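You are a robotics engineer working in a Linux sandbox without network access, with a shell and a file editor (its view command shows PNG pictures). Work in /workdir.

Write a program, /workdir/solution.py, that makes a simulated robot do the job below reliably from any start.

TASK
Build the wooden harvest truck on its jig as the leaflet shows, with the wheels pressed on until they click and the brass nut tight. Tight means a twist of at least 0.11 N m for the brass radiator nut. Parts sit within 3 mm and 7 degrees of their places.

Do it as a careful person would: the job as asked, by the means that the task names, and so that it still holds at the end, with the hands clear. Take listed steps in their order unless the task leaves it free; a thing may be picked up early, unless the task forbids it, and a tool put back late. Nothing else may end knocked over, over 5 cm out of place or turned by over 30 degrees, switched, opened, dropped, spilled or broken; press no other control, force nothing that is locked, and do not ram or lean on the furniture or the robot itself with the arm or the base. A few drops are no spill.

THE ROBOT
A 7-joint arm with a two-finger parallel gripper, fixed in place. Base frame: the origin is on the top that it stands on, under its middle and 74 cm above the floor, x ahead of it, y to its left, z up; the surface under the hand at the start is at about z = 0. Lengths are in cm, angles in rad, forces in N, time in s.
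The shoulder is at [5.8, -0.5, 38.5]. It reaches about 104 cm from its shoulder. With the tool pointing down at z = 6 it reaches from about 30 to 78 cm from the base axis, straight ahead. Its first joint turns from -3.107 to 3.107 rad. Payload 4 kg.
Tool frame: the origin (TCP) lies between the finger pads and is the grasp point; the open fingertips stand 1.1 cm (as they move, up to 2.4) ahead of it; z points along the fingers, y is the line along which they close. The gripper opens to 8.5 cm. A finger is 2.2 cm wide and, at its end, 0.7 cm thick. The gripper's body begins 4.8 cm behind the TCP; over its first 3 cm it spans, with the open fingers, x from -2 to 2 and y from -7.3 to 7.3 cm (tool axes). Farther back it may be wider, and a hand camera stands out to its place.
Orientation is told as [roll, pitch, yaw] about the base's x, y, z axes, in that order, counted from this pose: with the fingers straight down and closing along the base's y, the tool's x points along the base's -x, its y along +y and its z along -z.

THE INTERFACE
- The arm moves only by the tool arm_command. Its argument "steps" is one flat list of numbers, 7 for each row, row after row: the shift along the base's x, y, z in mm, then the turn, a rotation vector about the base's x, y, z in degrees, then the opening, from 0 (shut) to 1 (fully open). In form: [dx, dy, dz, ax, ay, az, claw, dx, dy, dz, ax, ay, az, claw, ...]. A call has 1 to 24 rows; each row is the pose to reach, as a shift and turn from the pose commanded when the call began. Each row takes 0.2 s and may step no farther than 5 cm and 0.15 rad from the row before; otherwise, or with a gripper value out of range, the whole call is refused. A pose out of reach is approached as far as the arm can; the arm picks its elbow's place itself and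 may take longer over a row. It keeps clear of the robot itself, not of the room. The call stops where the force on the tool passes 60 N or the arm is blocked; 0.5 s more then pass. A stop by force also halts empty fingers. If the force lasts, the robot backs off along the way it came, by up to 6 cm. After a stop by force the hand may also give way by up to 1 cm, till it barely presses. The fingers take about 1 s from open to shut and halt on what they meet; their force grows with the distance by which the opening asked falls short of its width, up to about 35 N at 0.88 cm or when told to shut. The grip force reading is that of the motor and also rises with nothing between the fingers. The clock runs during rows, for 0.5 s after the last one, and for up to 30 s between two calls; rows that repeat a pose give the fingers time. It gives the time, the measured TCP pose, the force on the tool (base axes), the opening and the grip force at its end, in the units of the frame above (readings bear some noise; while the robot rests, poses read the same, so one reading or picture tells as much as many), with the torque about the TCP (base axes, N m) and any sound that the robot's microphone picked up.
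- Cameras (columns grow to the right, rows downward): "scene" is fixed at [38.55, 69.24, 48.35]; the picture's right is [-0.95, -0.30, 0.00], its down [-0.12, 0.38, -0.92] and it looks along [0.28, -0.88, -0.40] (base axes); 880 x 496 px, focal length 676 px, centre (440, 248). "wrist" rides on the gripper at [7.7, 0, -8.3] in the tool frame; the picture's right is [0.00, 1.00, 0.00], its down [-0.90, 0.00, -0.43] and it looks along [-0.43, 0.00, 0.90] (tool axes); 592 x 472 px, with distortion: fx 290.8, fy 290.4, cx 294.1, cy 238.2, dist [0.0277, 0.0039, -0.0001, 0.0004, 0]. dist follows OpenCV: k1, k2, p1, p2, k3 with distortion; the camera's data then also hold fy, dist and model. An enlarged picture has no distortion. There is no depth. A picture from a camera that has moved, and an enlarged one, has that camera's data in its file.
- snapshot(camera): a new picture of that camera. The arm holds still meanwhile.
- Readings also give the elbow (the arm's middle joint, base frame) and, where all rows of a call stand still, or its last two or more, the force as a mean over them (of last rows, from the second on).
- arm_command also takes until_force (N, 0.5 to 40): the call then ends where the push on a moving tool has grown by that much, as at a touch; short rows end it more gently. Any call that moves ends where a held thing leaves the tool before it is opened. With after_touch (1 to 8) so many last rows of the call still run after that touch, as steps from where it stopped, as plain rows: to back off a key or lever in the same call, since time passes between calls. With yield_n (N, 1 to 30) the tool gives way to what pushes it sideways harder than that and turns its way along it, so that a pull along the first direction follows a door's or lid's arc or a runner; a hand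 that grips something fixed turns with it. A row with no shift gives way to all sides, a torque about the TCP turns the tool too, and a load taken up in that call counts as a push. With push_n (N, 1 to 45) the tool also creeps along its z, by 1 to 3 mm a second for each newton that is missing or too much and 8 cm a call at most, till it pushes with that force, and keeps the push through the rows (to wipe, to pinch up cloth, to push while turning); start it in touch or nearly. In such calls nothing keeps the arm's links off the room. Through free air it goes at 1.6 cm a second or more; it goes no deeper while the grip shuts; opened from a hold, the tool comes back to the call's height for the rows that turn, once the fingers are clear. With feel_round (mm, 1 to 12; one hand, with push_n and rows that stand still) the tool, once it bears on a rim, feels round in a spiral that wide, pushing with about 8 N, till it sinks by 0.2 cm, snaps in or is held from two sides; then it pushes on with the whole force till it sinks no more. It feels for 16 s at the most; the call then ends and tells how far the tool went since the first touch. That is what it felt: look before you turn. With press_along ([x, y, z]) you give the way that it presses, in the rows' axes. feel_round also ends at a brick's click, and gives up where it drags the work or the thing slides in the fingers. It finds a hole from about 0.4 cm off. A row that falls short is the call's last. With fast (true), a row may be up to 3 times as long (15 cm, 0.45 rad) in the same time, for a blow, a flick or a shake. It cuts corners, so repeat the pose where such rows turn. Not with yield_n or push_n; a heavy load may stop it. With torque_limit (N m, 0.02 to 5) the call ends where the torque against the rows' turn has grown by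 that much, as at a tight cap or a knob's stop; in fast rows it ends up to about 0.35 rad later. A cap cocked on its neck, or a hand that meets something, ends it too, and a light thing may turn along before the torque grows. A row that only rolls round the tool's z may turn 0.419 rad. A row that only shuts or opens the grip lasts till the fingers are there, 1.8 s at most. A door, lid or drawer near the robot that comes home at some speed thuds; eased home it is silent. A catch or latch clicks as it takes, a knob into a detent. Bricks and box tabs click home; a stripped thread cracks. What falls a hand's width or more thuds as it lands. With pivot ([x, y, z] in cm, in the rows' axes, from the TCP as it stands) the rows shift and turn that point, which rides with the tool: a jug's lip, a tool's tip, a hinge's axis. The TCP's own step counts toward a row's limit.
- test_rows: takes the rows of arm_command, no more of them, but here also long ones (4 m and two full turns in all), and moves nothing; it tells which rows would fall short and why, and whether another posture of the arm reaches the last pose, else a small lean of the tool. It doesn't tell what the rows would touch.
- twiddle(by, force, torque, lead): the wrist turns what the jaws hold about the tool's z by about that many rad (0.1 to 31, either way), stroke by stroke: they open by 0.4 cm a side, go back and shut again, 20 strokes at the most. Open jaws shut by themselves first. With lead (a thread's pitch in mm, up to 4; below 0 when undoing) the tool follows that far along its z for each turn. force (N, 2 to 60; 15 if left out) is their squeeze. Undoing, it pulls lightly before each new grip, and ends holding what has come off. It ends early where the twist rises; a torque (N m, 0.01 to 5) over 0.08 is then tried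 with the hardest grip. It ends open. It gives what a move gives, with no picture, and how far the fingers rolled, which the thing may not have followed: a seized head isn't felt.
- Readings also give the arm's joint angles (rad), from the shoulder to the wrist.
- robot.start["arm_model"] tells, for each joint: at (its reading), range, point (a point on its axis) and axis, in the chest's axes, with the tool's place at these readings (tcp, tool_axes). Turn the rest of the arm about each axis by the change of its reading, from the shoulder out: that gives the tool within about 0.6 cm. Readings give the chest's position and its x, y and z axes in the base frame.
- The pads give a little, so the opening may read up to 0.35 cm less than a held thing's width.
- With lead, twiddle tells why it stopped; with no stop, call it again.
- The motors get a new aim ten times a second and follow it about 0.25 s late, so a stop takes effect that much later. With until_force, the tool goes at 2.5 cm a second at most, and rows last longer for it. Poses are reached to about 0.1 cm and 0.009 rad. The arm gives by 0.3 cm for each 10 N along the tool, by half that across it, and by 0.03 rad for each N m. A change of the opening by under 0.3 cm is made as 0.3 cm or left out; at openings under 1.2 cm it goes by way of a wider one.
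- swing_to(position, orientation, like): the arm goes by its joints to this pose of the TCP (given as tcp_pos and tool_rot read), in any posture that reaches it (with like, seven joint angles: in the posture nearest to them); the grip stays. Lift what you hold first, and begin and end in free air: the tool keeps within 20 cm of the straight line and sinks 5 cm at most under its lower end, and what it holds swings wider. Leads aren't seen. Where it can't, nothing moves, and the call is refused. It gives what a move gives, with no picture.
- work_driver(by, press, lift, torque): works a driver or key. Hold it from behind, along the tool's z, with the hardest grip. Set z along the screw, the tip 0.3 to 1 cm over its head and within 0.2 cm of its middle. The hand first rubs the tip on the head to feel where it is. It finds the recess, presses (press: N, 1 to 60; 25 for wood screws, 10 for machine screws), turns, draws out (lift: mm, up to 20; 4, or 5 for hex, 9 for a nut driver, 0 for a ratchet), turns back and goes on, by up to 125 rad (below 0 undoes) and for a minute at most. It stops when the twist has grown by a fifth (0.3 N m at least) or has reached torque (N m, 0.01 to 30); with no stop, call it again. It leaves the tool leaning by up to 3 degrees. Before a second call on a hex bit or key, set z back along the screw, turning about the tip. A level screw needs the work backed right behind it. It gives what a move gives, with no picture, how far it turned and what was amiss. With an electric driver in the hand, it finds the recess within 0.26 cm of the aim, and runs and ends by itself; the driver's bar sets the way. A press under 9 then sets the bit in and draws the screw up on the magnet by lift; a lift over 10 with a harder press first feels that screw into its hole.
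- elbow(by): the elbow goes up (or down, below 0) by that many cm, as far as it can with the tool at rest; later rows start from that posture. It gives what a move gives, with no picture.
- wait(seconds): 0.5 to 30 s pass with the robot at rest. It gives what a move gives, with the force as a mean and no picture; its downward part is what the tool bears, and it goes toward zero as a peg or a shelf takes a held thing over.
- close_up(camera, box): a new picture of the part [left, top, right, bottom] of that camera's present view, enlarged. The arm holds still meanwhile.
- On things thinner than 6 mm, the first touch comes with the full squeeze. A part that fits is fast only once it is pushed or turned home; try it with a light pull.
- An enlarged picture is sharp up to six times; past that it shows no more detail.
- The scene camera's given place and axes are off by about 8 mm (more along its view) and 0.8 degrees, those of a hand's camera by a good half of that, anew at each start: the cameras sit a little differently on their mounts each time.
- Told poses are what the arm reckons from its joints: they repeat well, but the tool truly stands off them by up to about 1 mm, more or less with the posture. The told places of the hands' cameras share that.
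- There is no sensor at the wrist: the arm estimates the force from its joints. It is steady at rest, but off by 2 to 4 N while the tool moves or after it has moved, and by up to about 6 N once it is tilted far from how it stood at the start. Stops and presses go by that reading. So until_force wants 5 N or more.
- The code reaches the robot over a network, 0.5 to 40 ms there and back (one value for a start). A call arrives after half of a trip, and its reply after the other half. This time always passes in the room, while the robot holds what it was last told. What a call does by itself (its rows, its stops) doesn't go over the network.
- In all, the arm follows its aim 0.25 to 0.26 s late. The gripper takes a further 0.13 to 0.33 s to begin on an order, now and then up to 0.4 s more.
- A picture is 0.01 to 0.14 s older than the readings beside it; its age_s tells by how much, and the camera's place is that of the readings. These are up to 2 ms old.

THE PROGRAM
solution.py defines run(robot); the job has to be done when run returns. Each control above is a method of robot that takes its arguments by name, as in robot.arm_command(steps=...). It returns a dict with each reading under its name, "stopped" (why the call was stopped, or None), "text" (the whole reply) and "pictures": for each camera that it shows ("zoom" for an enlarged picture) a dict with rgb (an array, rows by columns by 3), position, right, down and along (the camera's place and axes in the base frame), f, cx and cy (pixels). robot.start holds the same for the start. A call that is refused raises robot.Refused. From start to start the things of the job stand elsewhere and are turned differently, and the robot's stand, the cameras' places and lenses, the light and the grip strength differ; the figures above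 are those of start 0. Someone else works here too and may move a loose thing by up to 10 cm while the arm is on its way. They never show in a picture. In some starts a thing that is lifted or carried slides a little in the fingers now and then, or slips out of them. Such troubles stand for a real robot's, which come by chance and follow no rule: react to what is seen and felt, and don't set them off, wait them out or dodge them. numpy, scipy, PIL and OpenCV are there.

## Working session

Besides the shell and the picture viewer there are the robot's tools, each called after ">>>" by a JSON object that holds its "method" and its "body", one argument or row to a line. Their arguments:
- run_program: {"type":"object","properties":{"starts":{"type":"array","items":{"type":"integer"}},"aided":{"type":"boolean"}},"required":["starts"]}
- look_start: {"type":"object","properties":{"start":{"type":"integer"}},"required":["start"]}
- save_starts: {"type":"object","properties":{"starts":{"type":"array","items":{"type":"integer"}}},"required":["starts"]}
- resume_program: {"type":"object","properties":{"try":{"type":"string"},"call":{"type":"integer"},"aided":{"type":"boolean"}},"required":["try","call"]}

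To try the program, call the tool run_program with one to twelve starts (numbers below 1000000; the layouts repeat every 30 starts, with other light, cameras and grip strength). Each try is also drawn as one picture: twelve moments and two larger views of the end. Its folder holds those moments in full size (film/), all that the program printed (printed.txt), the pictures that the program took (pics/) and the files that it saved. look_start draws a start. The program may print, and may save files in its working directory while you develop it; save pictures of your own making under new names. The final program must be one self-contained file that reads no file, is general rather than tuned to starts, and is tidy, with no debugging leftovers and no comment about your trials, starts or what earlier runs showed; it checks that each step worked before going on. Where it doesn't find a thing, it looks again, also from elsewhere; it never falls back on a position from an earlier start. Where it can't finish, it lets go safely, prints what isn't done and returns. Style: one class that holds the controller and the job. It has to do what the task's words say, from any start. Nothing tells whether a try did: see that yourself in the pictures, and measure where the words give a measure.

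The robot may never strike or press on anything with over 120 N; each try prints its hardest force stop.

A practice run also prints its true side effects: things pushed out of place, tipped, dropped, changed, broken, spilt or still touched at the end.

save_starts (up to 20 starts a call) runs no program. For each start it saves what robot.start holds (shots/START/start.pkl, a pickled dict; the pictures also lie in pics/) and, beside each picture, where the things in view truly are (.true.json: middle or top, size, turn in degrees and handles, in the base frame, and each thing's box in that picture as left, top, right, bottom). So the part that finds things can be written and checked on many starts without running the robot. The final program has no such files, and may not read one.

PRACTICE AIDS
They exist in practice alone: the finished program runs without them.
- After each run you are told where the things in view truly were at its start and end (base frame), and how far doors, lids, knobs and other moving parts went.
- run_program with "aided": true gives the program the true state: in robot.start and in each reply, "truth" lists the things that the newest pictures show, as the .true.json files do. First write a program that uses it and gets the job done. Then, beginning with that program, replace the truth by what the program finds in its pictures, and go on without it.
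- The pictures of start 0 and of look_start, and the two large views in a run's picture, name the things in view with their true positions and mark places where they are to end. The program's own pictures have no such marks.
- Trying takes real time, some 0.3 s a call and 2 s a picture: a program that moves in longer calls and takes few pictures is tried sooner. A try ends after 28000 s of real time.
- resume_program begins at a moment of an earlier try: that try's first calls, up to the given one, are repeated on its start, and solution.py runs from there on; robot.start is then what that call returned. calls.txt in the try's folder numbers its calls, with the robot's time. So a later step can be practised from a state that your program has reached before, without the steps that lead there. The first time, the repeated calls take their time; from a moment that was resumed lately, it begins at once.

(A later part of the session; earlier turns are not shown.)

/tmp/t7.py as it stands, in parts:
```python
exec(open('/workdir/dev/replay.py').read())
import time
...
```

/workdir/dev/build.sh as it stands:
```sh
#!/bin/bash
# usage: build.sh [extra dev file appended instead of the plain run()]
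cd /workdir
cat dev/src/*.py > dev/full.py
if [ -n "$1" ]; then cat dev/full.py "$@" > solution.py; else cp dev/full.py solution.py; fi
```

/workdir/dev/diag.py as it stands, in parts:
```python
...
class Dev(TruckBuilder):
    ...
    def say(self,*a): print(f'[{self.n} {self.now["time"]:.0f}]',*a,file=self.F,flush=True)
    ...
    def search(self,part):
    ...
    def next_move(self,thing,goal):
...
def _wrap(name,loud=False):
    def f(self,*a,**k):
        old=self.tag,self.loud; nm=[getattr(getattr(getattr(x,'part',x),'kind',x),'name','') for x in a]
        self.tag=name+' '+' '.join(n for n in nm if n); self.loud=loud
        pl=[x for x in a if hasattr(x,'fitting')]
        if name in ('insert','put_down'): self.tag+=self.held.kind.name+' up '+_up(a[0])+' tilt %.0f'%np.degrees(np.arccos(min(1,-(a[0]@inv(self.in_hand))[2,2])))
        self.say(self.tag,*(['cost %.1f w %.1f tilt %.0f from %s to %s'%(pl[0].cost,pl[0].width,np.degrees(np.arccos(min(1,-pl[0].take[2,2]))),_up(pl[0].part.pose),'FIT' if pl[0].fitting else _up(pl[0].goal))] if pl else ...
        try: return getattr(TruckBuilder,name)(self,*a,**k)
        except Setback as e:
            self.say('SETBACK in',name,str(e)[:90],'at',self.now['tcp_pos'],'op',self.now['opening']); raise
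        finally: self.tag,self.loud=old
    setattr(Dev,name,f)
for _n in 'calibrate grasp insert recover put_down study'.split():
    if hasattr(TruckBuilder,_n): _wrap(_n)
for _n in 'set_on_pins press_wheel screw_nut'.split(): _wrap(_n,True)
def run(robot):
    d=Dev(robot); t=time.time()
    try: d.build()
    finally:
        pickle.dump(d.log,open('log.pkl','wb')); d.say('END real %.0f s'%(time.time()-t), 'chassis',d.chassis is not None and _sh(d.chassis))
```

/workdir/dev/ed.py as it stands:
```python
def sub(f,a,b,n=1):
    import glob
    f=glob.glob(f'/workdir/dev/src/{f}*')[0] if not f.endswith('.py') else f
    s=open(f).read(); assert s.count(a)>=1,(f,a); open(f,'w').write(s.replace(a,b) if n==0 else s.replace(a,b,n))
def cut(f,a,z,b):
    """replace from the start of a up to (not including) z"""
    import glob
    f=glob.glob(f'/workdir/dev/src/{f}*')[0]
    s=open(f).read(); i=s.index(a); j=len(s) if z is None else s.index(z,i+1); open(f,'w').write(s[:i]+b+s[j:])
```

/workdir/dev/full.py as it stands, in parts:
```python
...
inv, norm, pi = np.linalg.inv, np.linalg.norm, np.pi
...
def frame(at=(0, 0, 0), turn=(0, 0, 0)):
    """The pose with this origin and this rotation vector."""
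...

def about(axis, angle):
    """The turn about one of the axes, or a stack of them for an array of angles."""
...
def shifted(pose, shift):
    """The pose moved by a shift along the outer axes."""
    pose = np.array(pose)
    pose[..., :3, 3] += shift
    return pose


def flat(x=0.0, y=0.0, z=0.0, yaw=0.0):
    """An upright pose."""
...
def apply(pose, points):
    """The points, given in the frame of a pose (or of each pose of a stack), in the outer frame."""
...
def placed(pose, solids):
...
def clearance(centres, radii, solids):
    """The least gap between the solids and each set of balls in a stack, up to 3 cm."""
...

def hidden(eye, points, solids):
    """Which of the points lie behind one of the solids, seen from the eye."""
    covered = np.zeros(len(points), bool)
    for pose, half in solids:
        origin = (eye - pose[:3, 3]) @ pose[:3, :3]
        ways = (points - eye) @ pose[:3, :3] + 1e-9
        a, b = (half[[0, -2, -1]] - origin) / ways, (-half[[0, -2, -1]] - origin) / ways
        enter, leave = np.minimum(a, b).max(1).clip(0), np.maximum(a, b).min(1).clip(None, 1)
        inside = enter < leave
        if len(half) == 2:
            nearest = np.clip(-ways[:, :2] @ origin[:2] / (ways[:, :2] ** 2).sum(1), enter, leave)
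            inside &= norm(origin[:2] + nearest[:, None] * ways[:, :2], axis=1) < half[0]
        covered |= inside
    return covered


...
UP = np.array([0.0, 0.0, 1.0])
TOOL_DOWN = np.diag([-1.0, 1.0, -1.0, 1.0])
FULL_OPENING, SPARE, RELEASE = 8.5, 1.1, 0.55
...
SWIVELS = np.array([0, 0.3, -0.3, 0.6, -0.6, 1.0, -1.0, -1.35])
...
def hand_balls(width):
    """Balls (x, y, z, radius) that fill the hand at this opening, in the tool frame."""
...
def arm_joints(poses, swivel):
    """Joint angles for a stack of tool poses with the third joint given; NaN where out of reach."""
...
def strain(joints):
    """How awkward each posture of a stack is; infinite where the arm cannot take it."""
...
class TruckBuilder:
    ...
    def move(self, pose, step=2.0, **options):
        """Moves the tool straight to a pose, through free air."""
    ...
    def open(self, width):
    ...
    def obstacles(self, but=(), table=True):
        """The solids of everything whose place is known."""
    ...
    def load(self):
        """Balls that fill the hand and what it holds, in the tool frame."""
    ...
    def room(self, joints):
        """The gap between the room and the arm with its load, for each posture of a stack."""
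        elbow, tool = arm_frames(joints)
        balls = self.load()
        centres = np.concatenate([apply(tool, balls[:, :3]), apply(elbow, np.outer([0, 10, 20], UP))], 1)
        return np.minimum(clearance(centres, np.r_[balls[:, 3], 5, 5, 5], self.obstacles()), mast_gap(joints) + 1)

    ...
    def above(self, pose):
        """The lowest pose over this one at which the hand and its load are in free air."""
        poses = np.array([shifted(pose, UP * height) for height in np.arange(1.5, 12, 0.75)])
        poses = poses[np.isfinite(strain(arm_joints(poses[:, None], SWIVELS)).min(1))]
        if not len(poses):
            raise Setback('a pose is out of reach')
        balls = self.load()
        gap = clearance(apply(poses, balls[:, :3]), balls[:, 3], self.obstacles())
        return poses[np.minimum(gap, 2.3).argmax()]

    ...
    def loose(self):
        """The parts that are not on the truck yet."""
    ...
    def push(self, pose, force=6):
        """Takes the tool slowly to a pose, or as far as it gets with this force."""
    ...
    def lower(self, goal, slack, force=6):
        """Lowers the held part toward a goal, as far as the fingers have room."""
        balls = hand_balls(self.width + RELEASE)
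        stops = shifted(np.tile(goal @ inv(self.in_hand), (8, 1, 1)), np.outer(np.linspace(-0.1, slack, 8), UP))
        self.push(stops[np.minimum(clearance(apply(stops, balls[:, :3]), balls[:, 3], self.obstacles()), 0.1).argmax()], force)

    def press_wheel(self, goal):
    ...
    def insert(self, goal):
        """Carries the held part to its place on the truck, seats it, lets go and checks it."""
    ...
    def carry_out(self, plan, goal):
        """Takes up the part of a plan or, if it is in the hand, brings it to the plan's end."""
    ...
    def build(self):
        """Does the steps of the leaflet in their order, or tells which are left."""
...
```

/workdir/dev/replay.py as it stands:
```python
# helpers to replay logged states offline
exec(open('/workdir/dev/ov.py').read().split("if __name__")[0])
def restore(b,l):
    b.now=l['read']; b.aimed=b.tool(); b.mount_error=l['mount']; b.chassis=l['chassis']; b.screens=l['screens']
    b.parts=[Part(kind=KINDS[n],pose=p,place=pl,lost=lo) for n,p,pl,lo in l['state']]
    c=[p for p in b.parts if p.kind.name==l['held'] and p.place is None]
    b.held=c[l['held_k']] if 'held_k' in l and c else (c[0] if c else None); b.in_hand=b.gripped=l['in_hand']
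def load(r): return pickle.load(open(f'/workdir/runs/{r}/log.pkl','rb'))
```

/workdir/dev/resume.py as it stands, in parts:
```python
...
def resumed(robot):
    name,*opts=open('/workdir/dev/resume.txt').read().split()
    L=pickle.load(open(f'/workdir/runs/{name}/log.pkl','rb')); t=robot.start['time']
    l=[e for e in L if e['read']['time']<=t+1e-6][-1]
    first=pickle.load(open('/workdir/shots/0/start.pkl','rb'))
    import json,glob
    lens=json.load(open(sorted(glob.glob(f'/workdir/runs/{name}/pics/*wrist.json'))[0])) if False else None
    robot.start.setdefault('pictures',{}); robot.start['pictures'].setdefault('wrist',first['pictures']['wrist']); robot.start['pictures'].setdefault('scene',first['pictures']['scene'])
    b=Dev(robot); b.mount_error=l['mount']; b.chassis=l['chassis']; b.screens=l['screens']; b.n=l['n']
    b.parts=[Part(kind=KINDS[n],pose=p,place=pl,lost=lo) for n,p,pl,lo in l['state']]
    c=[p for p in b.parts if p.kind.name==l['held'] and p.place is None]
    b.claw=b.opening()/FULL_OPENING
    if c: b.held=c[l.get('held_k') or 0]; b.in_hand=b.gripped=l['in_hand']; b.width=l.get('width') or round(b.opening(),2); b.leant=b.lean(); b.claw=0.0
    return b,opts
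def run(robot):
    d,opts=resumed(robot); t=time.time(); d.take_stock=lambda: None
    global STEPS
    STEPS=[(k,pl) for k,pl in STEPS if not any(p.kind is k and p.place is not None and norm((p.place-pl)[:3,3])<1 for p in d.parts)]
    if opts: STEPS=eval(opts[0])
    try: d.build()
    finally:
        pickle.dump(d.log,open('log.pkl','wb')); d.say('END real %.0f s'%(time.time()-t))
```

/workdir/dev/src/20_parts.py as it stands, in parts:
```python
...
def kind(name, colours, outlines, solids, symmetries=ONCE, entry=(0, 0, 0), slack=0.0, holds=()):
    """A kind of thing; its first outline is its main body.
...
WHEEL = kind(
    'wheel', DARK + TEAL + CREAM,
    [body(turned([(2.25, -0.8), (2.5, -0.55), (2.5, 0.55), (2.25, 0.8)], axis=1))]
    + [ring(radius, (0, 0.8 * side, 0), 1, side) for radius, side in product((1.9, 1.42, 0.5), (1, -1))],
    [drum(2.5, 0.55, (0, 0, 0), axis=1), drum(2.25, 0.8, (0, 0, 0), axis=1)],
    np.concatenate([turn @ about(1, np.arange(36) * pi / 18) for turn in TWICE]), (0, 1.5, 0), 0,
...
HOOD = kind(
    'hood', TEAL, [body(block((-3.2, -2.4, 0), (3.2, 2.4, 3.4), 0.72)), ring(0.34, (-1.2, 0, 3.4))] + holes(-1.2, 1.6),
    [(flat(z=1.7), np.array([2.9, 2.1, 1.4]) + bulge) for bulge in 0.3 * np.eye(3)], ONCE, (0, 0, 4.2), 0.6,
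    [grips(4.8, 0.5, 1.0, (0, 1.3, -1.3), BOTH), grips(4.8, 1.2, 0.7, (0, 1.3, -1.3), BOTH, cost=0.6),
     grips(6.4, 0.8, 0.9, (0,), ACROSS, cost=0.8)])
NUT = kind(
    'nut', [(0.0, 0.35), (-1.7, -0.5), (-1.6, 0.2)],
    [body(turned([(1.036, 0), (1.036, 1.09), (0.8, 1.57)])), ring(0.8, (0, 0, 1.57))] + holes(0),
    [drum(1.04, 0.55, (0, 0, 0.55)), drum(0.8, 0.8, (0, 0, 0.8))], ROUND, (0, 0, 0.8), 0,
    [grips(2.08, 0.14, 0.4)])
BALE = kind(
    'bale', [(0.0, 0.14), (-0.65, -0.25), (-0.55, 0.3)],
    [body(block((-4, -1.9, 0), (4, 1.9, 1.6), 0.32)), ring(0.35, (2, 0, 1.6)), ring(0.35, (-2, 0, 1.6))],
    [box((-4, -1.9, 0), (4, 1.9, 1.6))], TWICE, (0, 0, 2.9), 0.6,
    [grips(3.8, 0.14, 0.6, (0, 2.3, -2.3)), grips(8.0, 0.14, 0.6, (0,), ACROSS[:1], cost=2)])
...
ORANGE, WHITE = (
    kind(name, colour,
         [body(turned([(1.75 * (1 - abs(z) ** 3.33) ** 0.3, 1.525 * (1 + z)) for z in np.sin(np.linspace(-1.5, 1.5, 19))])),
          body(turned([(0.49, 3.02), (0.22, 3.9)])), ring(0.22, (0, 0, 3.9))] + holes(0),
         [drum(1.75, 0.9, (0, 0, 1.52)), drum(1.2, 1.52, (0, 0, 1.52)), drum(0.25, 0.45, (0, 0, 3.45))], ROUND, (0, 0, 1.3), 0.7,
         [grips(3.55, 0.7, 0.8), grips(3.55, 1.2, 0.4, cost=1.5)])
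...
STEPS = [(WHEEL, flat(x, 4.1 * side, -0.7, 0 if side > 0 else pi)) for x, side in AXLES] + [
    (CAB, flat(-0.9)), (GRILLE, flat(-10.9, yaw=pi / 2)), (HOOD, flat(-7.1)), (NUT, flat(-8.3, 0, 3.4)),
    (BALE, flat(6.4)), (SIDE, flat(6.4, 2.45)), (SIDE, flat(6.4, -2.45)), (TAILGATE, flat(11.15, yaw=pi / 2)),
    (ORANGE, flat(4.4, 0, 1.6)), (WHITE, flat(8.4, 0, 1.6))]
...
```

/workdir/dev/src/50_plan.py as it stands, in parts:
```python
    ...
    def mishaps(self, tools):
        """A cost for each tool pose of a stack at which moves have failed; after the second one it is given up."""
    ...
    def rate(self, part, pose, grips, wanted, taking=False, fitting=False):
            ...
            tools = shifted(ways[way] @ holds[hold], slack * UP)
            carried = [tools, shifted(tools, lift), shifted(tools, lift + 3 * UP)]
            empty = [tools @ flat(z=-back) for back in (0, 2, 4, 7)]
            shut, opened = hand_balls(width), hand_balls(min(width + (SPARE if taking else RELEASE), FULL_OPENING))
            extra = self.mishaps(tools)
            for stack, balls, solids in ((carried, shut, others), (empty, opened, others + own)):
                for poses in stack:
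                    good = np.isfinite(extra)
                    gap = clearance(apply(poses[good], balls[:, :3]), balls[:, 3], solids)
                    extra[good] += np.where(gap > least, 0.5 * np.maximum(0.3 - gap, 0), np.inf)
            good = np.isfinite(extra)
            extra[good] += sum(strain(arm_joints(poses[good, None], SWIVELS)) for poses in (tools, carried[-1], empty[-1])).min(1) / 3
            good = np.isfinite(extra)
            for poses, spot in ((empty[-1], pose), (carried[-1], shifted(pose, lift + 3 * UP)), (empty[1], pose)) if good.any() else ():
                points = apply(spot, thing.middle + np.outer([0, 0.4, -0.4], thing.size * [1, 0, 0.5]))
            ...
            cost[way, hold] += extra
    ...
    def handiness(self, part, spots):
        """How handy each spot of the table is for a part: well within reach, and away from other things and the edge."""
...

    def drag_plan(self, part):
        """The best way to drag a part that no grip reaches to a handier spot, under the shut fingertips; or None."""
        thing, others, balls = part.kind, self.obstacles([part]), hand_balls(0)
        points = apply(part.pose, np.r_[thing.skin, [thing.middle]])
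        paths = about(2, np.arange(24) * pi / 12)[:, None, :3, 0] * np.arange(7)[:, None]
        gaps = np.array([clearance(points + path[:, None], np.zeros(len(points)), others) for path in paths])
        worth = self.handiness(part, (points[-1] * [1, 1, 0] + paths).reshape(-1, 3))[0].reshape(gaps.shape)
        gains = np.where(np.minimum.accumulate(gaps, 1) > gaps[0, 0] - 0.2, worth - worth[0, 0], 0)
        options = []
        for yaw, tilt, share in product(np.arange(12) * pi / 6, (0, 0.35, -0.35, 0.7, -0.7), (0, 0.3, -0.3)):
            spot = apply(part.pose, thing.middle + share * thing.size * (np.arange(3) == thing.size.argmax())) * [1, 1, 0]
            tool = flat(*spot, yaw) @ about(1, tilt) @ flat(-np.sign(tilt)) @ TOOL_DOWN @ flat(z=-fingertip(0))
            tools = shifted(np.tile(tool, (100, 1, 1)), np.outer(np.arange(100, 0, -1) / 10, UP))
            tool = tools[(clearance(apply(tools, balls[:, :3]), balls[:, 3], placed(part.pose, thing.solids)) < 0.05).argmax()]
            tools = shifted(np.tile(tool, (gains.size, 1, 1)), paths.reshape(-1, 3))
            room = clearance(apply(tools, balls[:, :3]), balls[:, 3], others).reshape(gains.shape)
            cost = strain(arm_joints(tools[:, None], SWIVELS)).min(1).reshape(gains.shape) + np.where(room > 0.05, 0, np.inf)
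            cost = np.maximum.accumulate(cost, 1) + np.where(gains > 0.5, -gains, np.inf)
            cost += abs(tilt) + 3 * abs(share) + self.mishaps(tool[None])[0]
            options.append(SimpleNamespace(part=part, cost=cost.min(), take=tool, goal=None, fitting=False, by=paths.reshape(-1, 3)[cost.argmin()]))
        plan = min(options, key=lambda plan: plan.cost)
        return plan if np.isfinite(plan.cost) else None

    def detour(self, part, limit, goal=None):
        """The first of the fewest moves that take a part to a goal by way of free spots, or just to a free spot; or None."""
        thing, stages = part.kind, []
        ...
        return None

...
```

```bash
cd /workdir; cat > /tmp/e.py <<'E'
import sys; sys.path.insert(0,'/workdir/dev')
from ed import *
cut('50','    def drag_plan(','    def detour(','''    def drag_plan(self, part):
        """The best way to drag a part that no grip reaches to a handier spot, under the shut fingertips; or None."""
        thing, others, balls = part.kind, self.obstacles([part]), hand_balls(0)
        points = apply(part.pose, np.r_[thing.skin, [thing.middle]])
        paths = about(2, np.arange(24) * pi / 12)[:, None, :3, 0] * np.arange(7)[:, None]
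        shifts, best = paths.reshape(-1, 3), None
        gaps = clearance(points + shifts[:, None], np.zeros(len(points)), others).reshape(24, 7)
        worth = self.handiness(part, points[-1] * [1, 1, 0] + shifts)[0].reshape(24, 7)
        gains = np.where(np.minimum.accumulate(gaps, 1) > gaps[0, 0] - 0.2, worth - worth[0, 0], 0)
        for *lean, yaw, x, y, z in np.random.default_rng(0).uniform(-1, 1, (1200, 6)) * [0.7, 0.7, pi, 0.4, 0.4, 0.4]:
            tool = frame(turn=(*lean, 0)) @ about(2, yaw) @ TOOL_DOWN
            tips = apply(tool, balls[:, :3])
            tool = shifted(tool, apply(part.pose, thing.middle + thing.size * (x, y, z)) - tips[tips[:, 2].argmin()])
            tool = slid(tool, np.outer(np.arange(50, -10, -1) / 10, UP), balls, placed(part.pose, thing.solids))
            if hand_gap(tool[None], balls, others)[0] > 0.05:
                tools = shifted(np.tile(tool, (len(shifts), 1, 1)), shifts)
                cost = strain(arm_joints(tools[:, None], SWIVELS)).min(1) + np.where(hand_gap(tools, balls, others) > 0.05, 0, np.inf)
                cost = np.maximum.accumulate(cost.reshape(24, 7), 1) + np.where(gains > 0.5, -gains, np.inf)
                cost += norm(lean) + 3 * norm((x, y, z)) + self.mishaps(tool[None])[0]
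                if cost.min() < (best.cost if best else np.inf):
                    best = SimpleNamespace(part=part, cost=cost.min(), take=tool, goal=None, fitting=False, by=shifts[cost.argmin()])
        return best

''')
sub('50','''            tool = slid(tool, np.outer(np.arange(50, -10, -1) / 10, UP), balls, placed(part.pose, thing.solids))
''','''            tools = shifted(tool, np.outer(np.arange(50, -10, -1) / 10, UP))
            tool = tools[(hand_gap(tools, balls, placed(part.pose, thing.solids)) < 0.05).argmax()]
''')
sub('50','shifted(np.tile(tool, (len(shifts), 1, 1)), shifts)','shifted(tool, shifts)')
sub('10','''    """The pose moved by a shift along the outer axes."""
    pose = np.array(pose)
    pose[..., :3, 3] += shift
    return pose
''','''    """The pose moved by a shift along the outer axes; either may be a stack."""
    offset = np.zeros(np.shape(shift)[:-1] + (4, 4))
    offset[..., :3, 3] = shift
    return pose + offset
''')
sub('10','''def hidden(eye''','''def hand_gap(poses, balls, solids):
    """The least gap between the solids and the balls (x, y, z, radius) that ride on each pose of a stack."""
    return clearance(apply(poses, balls[:, :3]), balls[:, 3], solids)


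def hidden(eye''')
sub('30','''        poses = np.array([shifted(pose, UP * height) for height in np.arange(1.5, 12, 0.75)])''','''        poses = shifted(pose, np.outer(np.arange(1.5, 12, 0.75), UP))''')
sub('30','''        balls = self.load()
        gap = clearance(apply(poses, balls[:, :3]), balls[:, 3], self.obstacles())
        return poses[np.minimum(gap, 2.3).argmax()]''','''        return poses[np.minimum(hand_gap(poses, self.load(), self.obstacles()), 2.3).argmax()]''')
sub('50','clearance(apply(poses[good], balls[:, :3]), balls[:, 3], solids)','hand_gap(poses[good], balls, solids)')
sub('60','''        balls = hand_balls(self.width + RELEASE)
        stops = shifted(np.tile(goal @ inv(self.in_hand), (8, 1, 1)), np.outer(np.linspace(-0.1, slack, 8), UP))
        self.push(stops[np.minimum(clearance(apply(stops, balls[:, :3]), balls[:, 3], self.obstacles()), 0.1).argmax()], force)
''','''        stops = shifted(goal @ inv(self.in_hand), np.outer(np.linspace(-0.1, slack, 8), UP))
        gaps = hand_gap(stops, hand_balls(self.width + RELEASE), self.obstacles())
        self.push(stops[np.minimum(gaps, 0.1).argmax()], force)
''')
E
python3 /tmp/e.py; dev/build.sh; grep -n "planned" runs/021_start7/diag.txt | head; python3 /tmp/t7.py
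```

```text
488:[626 977]   planned wheel True 23s
734:[1085 1926]   planned nut True 25s
739:[1096 1969]   planned nut True 13s
985:[1519 2973]   planned tailgate True 29s
990:[1530 3017]   planned tailgate True 26s
021_start17 892 nut [ 3.93  4.75 -3.36] False (np.float64(-8.237854915832154), array([-0.03,  6.  ,  0.  ]), array([[ 0.08,  0.22, -0.97],
       [ 3.82,  5.8 ,  0.1 ]])) 5.118227958679199
```

```bash
cd /workdir; python3 - <<'E'
s=open('dev/resume.py').read()
s=s.replace("name,*opts=open('/workdir/dev/resume.txt').read().split()","name,*opts=open('/workdir/dev/resume.txt').read().split('\\n')")
s=s.replace("    if opts: STEPS=eval(opts[0])\n    try: d.build()","    env={**globals(),'d':d}\n    try: exec('\\n'.join(opts) if ''.join(opts).strip() else 'd.build()',env)")
open('dev/resume.py','w').write(s)
s=open('dev/diag.py').read()
s=s.replace("'calibrate grasp insert recover put_down study'","'calibrate grasp insert recover put_down study review'").replace("for _n in 'set_on_pins press_wheel screw_nut'.split()","for _n in 'set_on_pins press_wheel screw_nut drag'.split()")
s=s.replace("pl=[x for x in a if hasattr(x,'fitting')]","pl=[x for x in a if hasattr(x,'width') and name=='grasp']")
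s=s.replace("def run(robot):","""_inst=Dev.install
def _install0(d,thing,place):
    d.say('=====',thing.name)
    try: return _inst(d,thing,place)
    finally: pickle.dump(d.log,open('log.pkl','wb'))
Dev.install=_install0
def run(robot):""")
open('dev/diag.py','w').write(s)
E
cat > dev/resume.txt <<'E'
021_start17
d.parts=[p for p in d.parts if not p.lost or p.kind is NUT]
nut=[p for p in d.parts if p.kind is NUT][0]; d.search(nut)
for _ in range(4):
    plan=d.next_move(NUT,d.chassis@flat(-8.3,0,3.4))
    if plan.fitting: break
    d.carry_out(plan,None)
    if nut.lost: d.search(nut)
E
dev/build.sh dev/diag.py dev/resume.py
```

```text
(no output)
```

>>> {"method": "resume_program", "body": {
  "try": "021_start17",
  "call": 891,
  "aided": true
}}

```text
start 17: the program ran to its end; ended at 2025 s after 26 calls; force stops 0; side effects: ht cab on the floor; picture: runs/024_start17/film.png
truly, at the start (base frame, cm): teal truck hood middle [57.4, 68.8, 1.7], turned 29.0 degrees; teal truck cab middle [43.5, 77.3, 3.3], turned -135.0 degrees; slatted truck side middle [2.5, 34.6, 2.7], turned -161.0 degrees; slatted truck side middle [3.7, 31.0, 2.7], turned -161.0 degrees; cream truck tailgate middle [1.2, 38.2, 2.6], turned -71.0 degrees; silver truck grille middle [0.0, 41.8, 2.9], turned -71.0 degrees; little hay bale middle [15.0, 57.3, 0.8], turned -117.0 degrees; orange wooden pumpkin middle [-12.1, 30.1, 2.0], turned -147.0 degrees; white wooden pumpkin middle [12.1, 25.6, 2.0], turned 103.0 degrees; wooden truck wheel middle [40.2, 57.9, 3.3], turned -107.0 degrees; wooden truck wheel middle [44.0, 56.7, 3.3], turned -107.0 degrees; wooden truck wheel middle [47.8, 55.5, 3.3], turned -107.0 degrees; wooden truck wheel middle [51.7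, 54.4, 3.3], turned -107.0 degrees; brass radiator nut middle [36.8, 67.6, 0.9], turned 117.0 degrees; wooden truck chassis middle [24.8, 50.3, 5.6], turned -135.0 degrees; truck leaflet middle [44.7, 23.2, 13.3], turned -135.0 degrees
truly, at the end (base frame, cm): teal truck hood middle [4.5, 52.6, 1.7], turned -47.0 degrees; slatted truck side middle [2.5, 34.6, 2.7], turned -160.0 degrees; slatted truck side middle [3.7, 31.0, 2.7], turned -160.0 degrees; cream truck tailgate middle [1.2, 38.2, 2.6], turned -70.0 degrees; silver truck grille middle [32.5, 58.0, 5.3], turned -135.0 degrees; little hay bale middle [15.2, 59.7, 0.8], turned -110.0 degrees; orange wooden pumpkin middle [-12.1, 30.1, 2.0], turned -147.0 degrees; white wooden pumpkin middle [12.1, 25.6, 2.0], turned 103.0 degrees; wooden truck wheel middle [32.9, 52.5, 3.5], turned -135.0 degrees; wooden truck wheel middle [22.9, 42.5, 3.5], turned -135.0 degrees; wooden truck wheel middle [27.1, 58.3, 3.5], turned 45.0 degrees; wooden truck wheel middle [8.2, 45.8, 2.5], turned 26.0 degrees; brass radiator nut middle [25.5, 35.0, 0.9], turned 85.0 degrees; wooden truck chassis middle [24.8, 50.3, 5.6], turned -135.0 degrees; truck leaflet middle [44.7, 23.2, 13.3], turned -135.0 degrees; wheel holder middle [46.0, 56.2, 0.7], turned -107.0 degrees
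```

```bash
cd /workdir; cat runs/024_start17/diag.txt | cut -c1-200; cat runs/024_start17/printed.txt | tail; tail -28 runs/024_start17/calls.txt | head -12
```

```text
[860 1981] study nut
[872 2013]   TRUTH brass radiator nut [25.5, 35.0, 0.9] yaw 85.0 tilt 0 [0.0, 1.7]
[872 2013] put_down nut up +z0 tilt 8
[875 2017]   inspect 6 nut [0. 0. 0.] [0. 0. 0.] UNSEEN
[879 2025] END real 33 s
890 1971.5 s wait
891 1971.5 s close_up
892 1972.5 s arm_command
893 1974.7 s swing_to
894 1975.7 s wait
895 1975.7 s close_up
896 1980.3 s swing_to
897 1981.3 s wait
898 1981.3 s close_up
899 1989.9 s swing_to
900 1990.9 s wait
901 1990.9 s close_up
```

```bash
cd /workdir; grep -n " 203[56]\.[0-9] s" runs/021_start17/calls.txt
```

```text
889:889 2035.1 s swing_to
890:890 2036.1 s wait
891:891 2036.1 s close_up
```

```bash
cd /workdir
python3 - <<'E'
s=open('dev/resume.py').read()
s=s.replace("    L=pickle","    name,call=name.split()\n    L=pickle").replace("if e['read']['time']<=t+1e-6]","if e['n']<=int(call)]")
open('dev/resume.py','w').write(s)
E
sed -i '1s/.*/021_start17 891/' dev/resume.txt; dev/build.sh dev/diag.py dev/resume.py
```

```text
(no output)
```

>>> {"method": "resume_program", "body": {
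  "try": "021_start17",
  "call": 891,
  "aided": true
}}

```text
start 17: the program ran to its end; ended at 2004 s after 16 calls; force stops 0; side effects: ht cab on the floor; picture: runs/025_start17/film.png
truly, at the start (base frame, cm): teal truck hood middle [57.4, 68.8, 1.7], turned 29.0 degrees; teal truck cab middle [43.5, 77.3, 3.3], turned -135.0 degrees; slatted truck side middle [2.5, 34.6, 2.7], turned -161.0 degrees; slatted truck side middle [3.7, 31.0, 2.7], turned -161.0 degrees; cream truck tailgate middle [1.2, 38.2, 2.6], turned -71.0 degrees; silver truck grille middle [0.0, 41.8, 2.9], turned -71.0 degrees; little hay bale middle [15.0, 57.3, 0.8], turned -117.0 degrees; orange wooden pumpkin middle [-12.1, 30.1, 2.0], turned -147.0 degrees; white wooden pumpkin middle [12.1, 25.6, 2.0], turned 103.0 degrees; wooden truck wheel middle [40.2, 57.9, 3.3], turned -107.0 degrees; wooden truck wheel middle [44.0, 56.7, 3.3], turned -107.0 degrees; wooden truck wheel middle [47.8, 55.5, 3.3], turned -107.0 degrees; wooden truck wheel middle [51.7, 54.4, 3.3], turned -107.0 degrees; brass radiator nut middle [36.8, 67.6, 0.9], turned 117.0 degrees; wooden truck chassis middle [24.8, 50.3, 5.6], turned -135.0 degrees; truck leaflet middle [44.7, 23.2, 13.3], turned -135.0 degrees
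truly, at the end (base frame, cm): teal truck hood middle [4.5, 52.6, 1.7], turned -47.0 degrees; slatted truck side middle [2.5, 34.6, 2.7], turned -160.0 degrees; slatted truck side middle [3.7, 31.0, 2.7], turned -160.0 degrees; cream truck tailgate middle [1.2, 38.2, 2.6], turned -70.0 degrees; silver truck grille middle [32.5, 58.0, 5.3], turned -135.0 degrees; little hay bale middle [15.2, 59.7, 0.8], turned -110.0 degrees; orange wooden pumpkin middle [-12.1, 30.1, 2.0], turned -147.0 degrees; white wooden pumpkin middle [12.1, 25.6, 2.0], turned 103.0 degrees; wooden truck wheel middle [32.9, 52.5, 3.5], turned -135.0 degrees; wooden truck wheel middle [22.9, 42.5, 3.5], turned -135.0 degrees; wooden truck wheel middle [27.1, 58.3, 3.5], turned 45.0 degrees; wooden truck wheel middle [8.2, 45.8, 2.5], turned 26.0 degrees; brass radiator nut middle [25.5, 35.0, 0.9], turned 85.0 degrees; wooden truck chassis middle [24.8, 50.3, 5.6], turned -135.0 degrees; truck leaflet middle [44.7, 23.2, 13.3], turned -135.0 degrees; rail holder middle [1.8, 36.4, 0.9], turned -160.0 degrees
```

```bash
cd /workdir; cat runs/025_start17/diag.txt | grep -v "  fit" | cut -c1-200; cat runs/025_start17/printed.txt | tail
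```

```text
[895 1976] study nut
[907 2004]   posed 4 4 views nut spot [25.48 35.36  1.  ] ('at', array([25.43, 35.01,  0.84]), 'on truck', array([10.29, 11.22, -3.36]), '+z0') q 0.98 9s
[907 2004]   TRUTH brass radiator nut [25.5, 35.0, 0.9] yaw 85.0 tilt 0 [0.0, 1.7]
[907 2004] END real 29 s
```

```bash
cd /workdir; cat > dev/resume.txt <<'E'
021_start17 891
d.parts=[p for p in d.parts if not p.lost or p.kind is NUT]
nut=[p for p in d.parts if p.kind is NUT][0]; d.search(nut)
for p in d.loose():
  if p.kind in (NUT,BALE,HOOD,WHEEL,WHITE):
    c=apply(p.pose,p.kind.middle)*[1,1,0]
    if p.kind is BALE: p.lost=True; d.search(p)
    d.handiness=lambda part,spots: (np.linalg.norm(spots-spots[0],axis=1),None)
    plan=d.drag_plan(p)
    d.say('DRAG',p.kind.name,apply(p.pose,p.kind.middle),plan and plan.by, plan and plan.take[:3,2])
    if plan: d.carry_out(plan,None); d.search(p)
E
```

```text
(no output)
```

>>> {"method": "resume_program", "body": {
  "try": "021_start17",
  "call": 891,
  "aided": true
}}

```text
start 17: the program crashed; ended at 2168 s after 59 calls; force stops 0; side effects: ht cab on the floor; ht pumpkin white is still touched; picture: runs/026_start17/film.png
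truly, at the start (base frame, cm): teal truck hood middle [57.4, 68.8, 1.7], turned 29.0 degrees; teal truck cab middle [43.5, 77.3, 3.3], turned -135.0 degrees; slatted truck side middle [2.5, 34.6, 2.7], turned -161.0 degrees; slatted truck side middle [3.7, 31.0, 2.7], turned -161.0 degrees; cream truck tailgate middle [1.2, 38.2, 2.6], turned -71.0 degrees; silver truck grille middle [0.0, 41.8, 2.9], turned -71.0 degrees; little hay bale middle [15.0, 57.3, 0.8], turned -117.0 degrees; orange wooden pumpkin middle [-12.1, 30.1, 2.0], turned -147.0 degrees; white wooden pumpkin middle [12.1, 25.6, 2.0], turned 103.0 degrees; wooden truck wheel middle [40.2, 57.9, 3.3], turned -107.0 degrees; wooden truck wheel middle [44.0, 56.7, 3.3], turned -107.0 degrees; wooden truck wheel middle [47.8, 55.5, 3.3], turned -107.0 degrees; wooden truck wheel middle [51.7, 54.4, 3.3], turned -107.0 degrees; brass radiator nut middle [36.8, 67.6, 0.9], turned 117.0 degrees; wooden truck chassis middle [24.8, 50.3, 5.6], turned -135.0 degrees; truck leaflet middle [44.7, 23.2, 13.3], turned -135.0 degrees
truly, at the end (base frame, cm): teal truck hood middle [4.5, 52.6, 1.7], turned -47.0 degrees; slatted truck side middle [2.5, 34.6, 2.7], turned -160.0 degrees; slatted truck side middle [3.7, 31.0, 2.7], turned -160.0 degrees; cream truck tailgate middle [1.2, 38.2, 2.6], turned -70.0 degrees; silver truck grille middle [32.5, 58.0, 5.3], turned -135.0 degrees; little hay bale middle [10.4, 57.1, 0.8], turned -110.0 degrees; orange wooden pumpkin middle [-12.1, 30.1, 2.0], turned -147.0 degrees; white wooden pumpkin middle [12.1, 25.6, 1.9], turned 103.0 degrees; wooden truck wheel middle [32.9, 52.5, 3.5], turned -135.0 degrees; wooden truck wheel middle [22.9, 42.5, 3.5],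 turned -135.0 degrees; wooden truck wheel middle [27.1, 58.3, 3.5], turned 45.0 degrees; wooden truck wheel middle [8.2, 45.8, 2.5], turned 26.0 degrees; brass radiator nut middle [25.5, 35.0, 0.9], turned 85.0 degrees; rail holder middle [1.8, 36.4, 0.9], turned -160.0 degrees; wooden truck chassis middle [24.8, 50.3, 5.6], turned -135.0 degrees; truck leaflet middle [44.7, 23.2, 13.3], turned -135.0 degrees
Traceback (most recent call last):
  File "solution.py", line 1622, in run
    try: exec('\n'.join(opts) if ''.join(opts).strip() else 'd.build()',env)
         ~~~~^^^^^^^^^^^^^^^^^^^^^^^^^^^^^^^^^^^^^^^^^^^^^^^^^^^^^^^^^^^^^^^
  File "<string>", line 10, in <module>
  File "solution.py", line 1442, in carry_out
    self.drag(plan)
    ~~~~~~~~~^^^^^^
  File "solution.py", line 1580, in f
    try: return getattr(TruckBuilder,name)(self,*a,**k)
                ~~~~~~~~~~~~~~~~~~~~~~~~~~^^^^^^^^^^^^^
  File "solution.py", line 1411, in drag
    self.move(shifted(plan.take, 0.3 * UP), 1.0, until_force=8)
    ~~~~~~~~~^^^^^^^^^^^^^^^^^^^^^^^^^^^^^^^^^^^^^^^^^^^^^^^^^^
  File "solution.py", line 533, in move
    raise Setback(stopped)
<run_path>.Setback: stopped in row 5: the force on the tool changed by as much as was asked; the commanded pose now lies on the row's line, as far along as the tool got
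```

```bash
cd /workdir; cat runs/026_start17/diag.txt | grep -v "  fit\|wait\|swing_to\|study" | cut -c1-170; cat runs/026_start17/printed.txt | tail -5
```

```text
[907 2004]   posed 4 4 views nut spot [25.48 35.36  1.  ] ('at', array([25.42, 35.01,  0.85]), 'on truck', array([10.29, 11.21, -3.35]), '+z0') q 0.97 9s
[907 2004]   TRUTH brass radiator nut [25.5, 35.0, 0.9] yaw 85.0 tilt 0 [0.0, 1.7]
[923 2045]   posed 9 4 views bale spot [14.99 59.45  1.  ] ('at', array([15.11, 59.72,  0.8 ]), 'on truck', array([  0.23, -13.61,  -3.4 ]), '+z1') q 0.98 9s
[923 2045]   TRUTH little hay bale [15.2, 59.7, 0.8] yaw -110.0 tilt 0 [0.0, 1.6]
[923 2045] DRAG bale [15.11 59.72  0.8 ] [-5.2 -3.   0. ] [-0.1  -0.05 -0.99]
[923 2045] drag bale
[924 2077]     arm_command [16.87 59.81 11.59] F [ 1.1 -2.2  0.1] op 0.0  | 
[927 2091]     arm_command [14.56 59.16  4.44] F [ 0.2 -1.2  0.7] op 0.0  | 
[928 2092]     arm_command [14.5  59.25  4.05] F [ 1.8 -2.3  4.2] op 0.0  | 
[929 2097]     arm_command [ 9.69 56.53  4.05] F [ 4.9 -0.1  7.1] op 0.0  | 
[930 2099]     arm_command [ 9.88 56.37  8.51] F [ 0.7 -0.4 -1. ] op 0.0  | 
[946 2129]   posed 14 4 views bale spot [10.38 57.    1.  ] ('at', array([10.34, 57.03,  0.84]), 'on truck', array([  5.51, -15.05,  -3.36]), '+z1') q 0.98 9s
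[946 2129]   TRUTH little hay bale [10.4, 57.1, 0.8] yaw -110.0 tilt 0 [0.0, 1.6]
[946 2129] DRAG white pumpkin [12.05 25.61  1.52] [ 5.2 -3.   0. ] [-0.04 -0.44 -0.9 ]
[946 2129] drag white pumpkin
[947 2161]     arm_command [12.23 57.49 11.57] F [ 1.  -1.1 -0.9] op 0.0  | 
[950 2168]     arm_command [12.14 25.29  6.55] F [ 1.9 -0.7  1.6] op 0.0 stopped in row 5: the force on the tool changed by as much as was aske | 
[950 2168] SETBACK in drag stopped in row 5: the force on the tool changed by as much as was asked; the commanded pos at [12.14, 25.29, 6.55] op 0.0
[950 2168] END real 182 s
    self.move(shifted(plan.take, 0.3 * UP), 1.0, until_force=8)
    ~~~~~~~~~^^^^^^^^^^^^^^^^^^^^^^^^^^^^^^^^^^^^^^^^^^^^^^^^^^
  File "solution.py", line 533, in move
    raise Setback(stopped)
<run_path>.Setback: stopped in row 5: the force on the tool changed by as much as was asked; the commanded pose now lies on the row's line, as far along as the tool got
```

```bash
cd /workdir; cat > /tmp/e.py <<'E'
import sys; sys.path.insert(0,'/workdir/dev')
from ed import *
sub('60','self.move(shifted(plan.take, 0.3 * UP), 1.0, until_force=8)\n        plan.part','self.move(shifted(plan.take, 1.2 * UP), 1.0, until_force=8)\n        plan.part')
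E
python3 /tmp/e.py; dev/build.sh dev/diag.py
```

```text
(no output)
```

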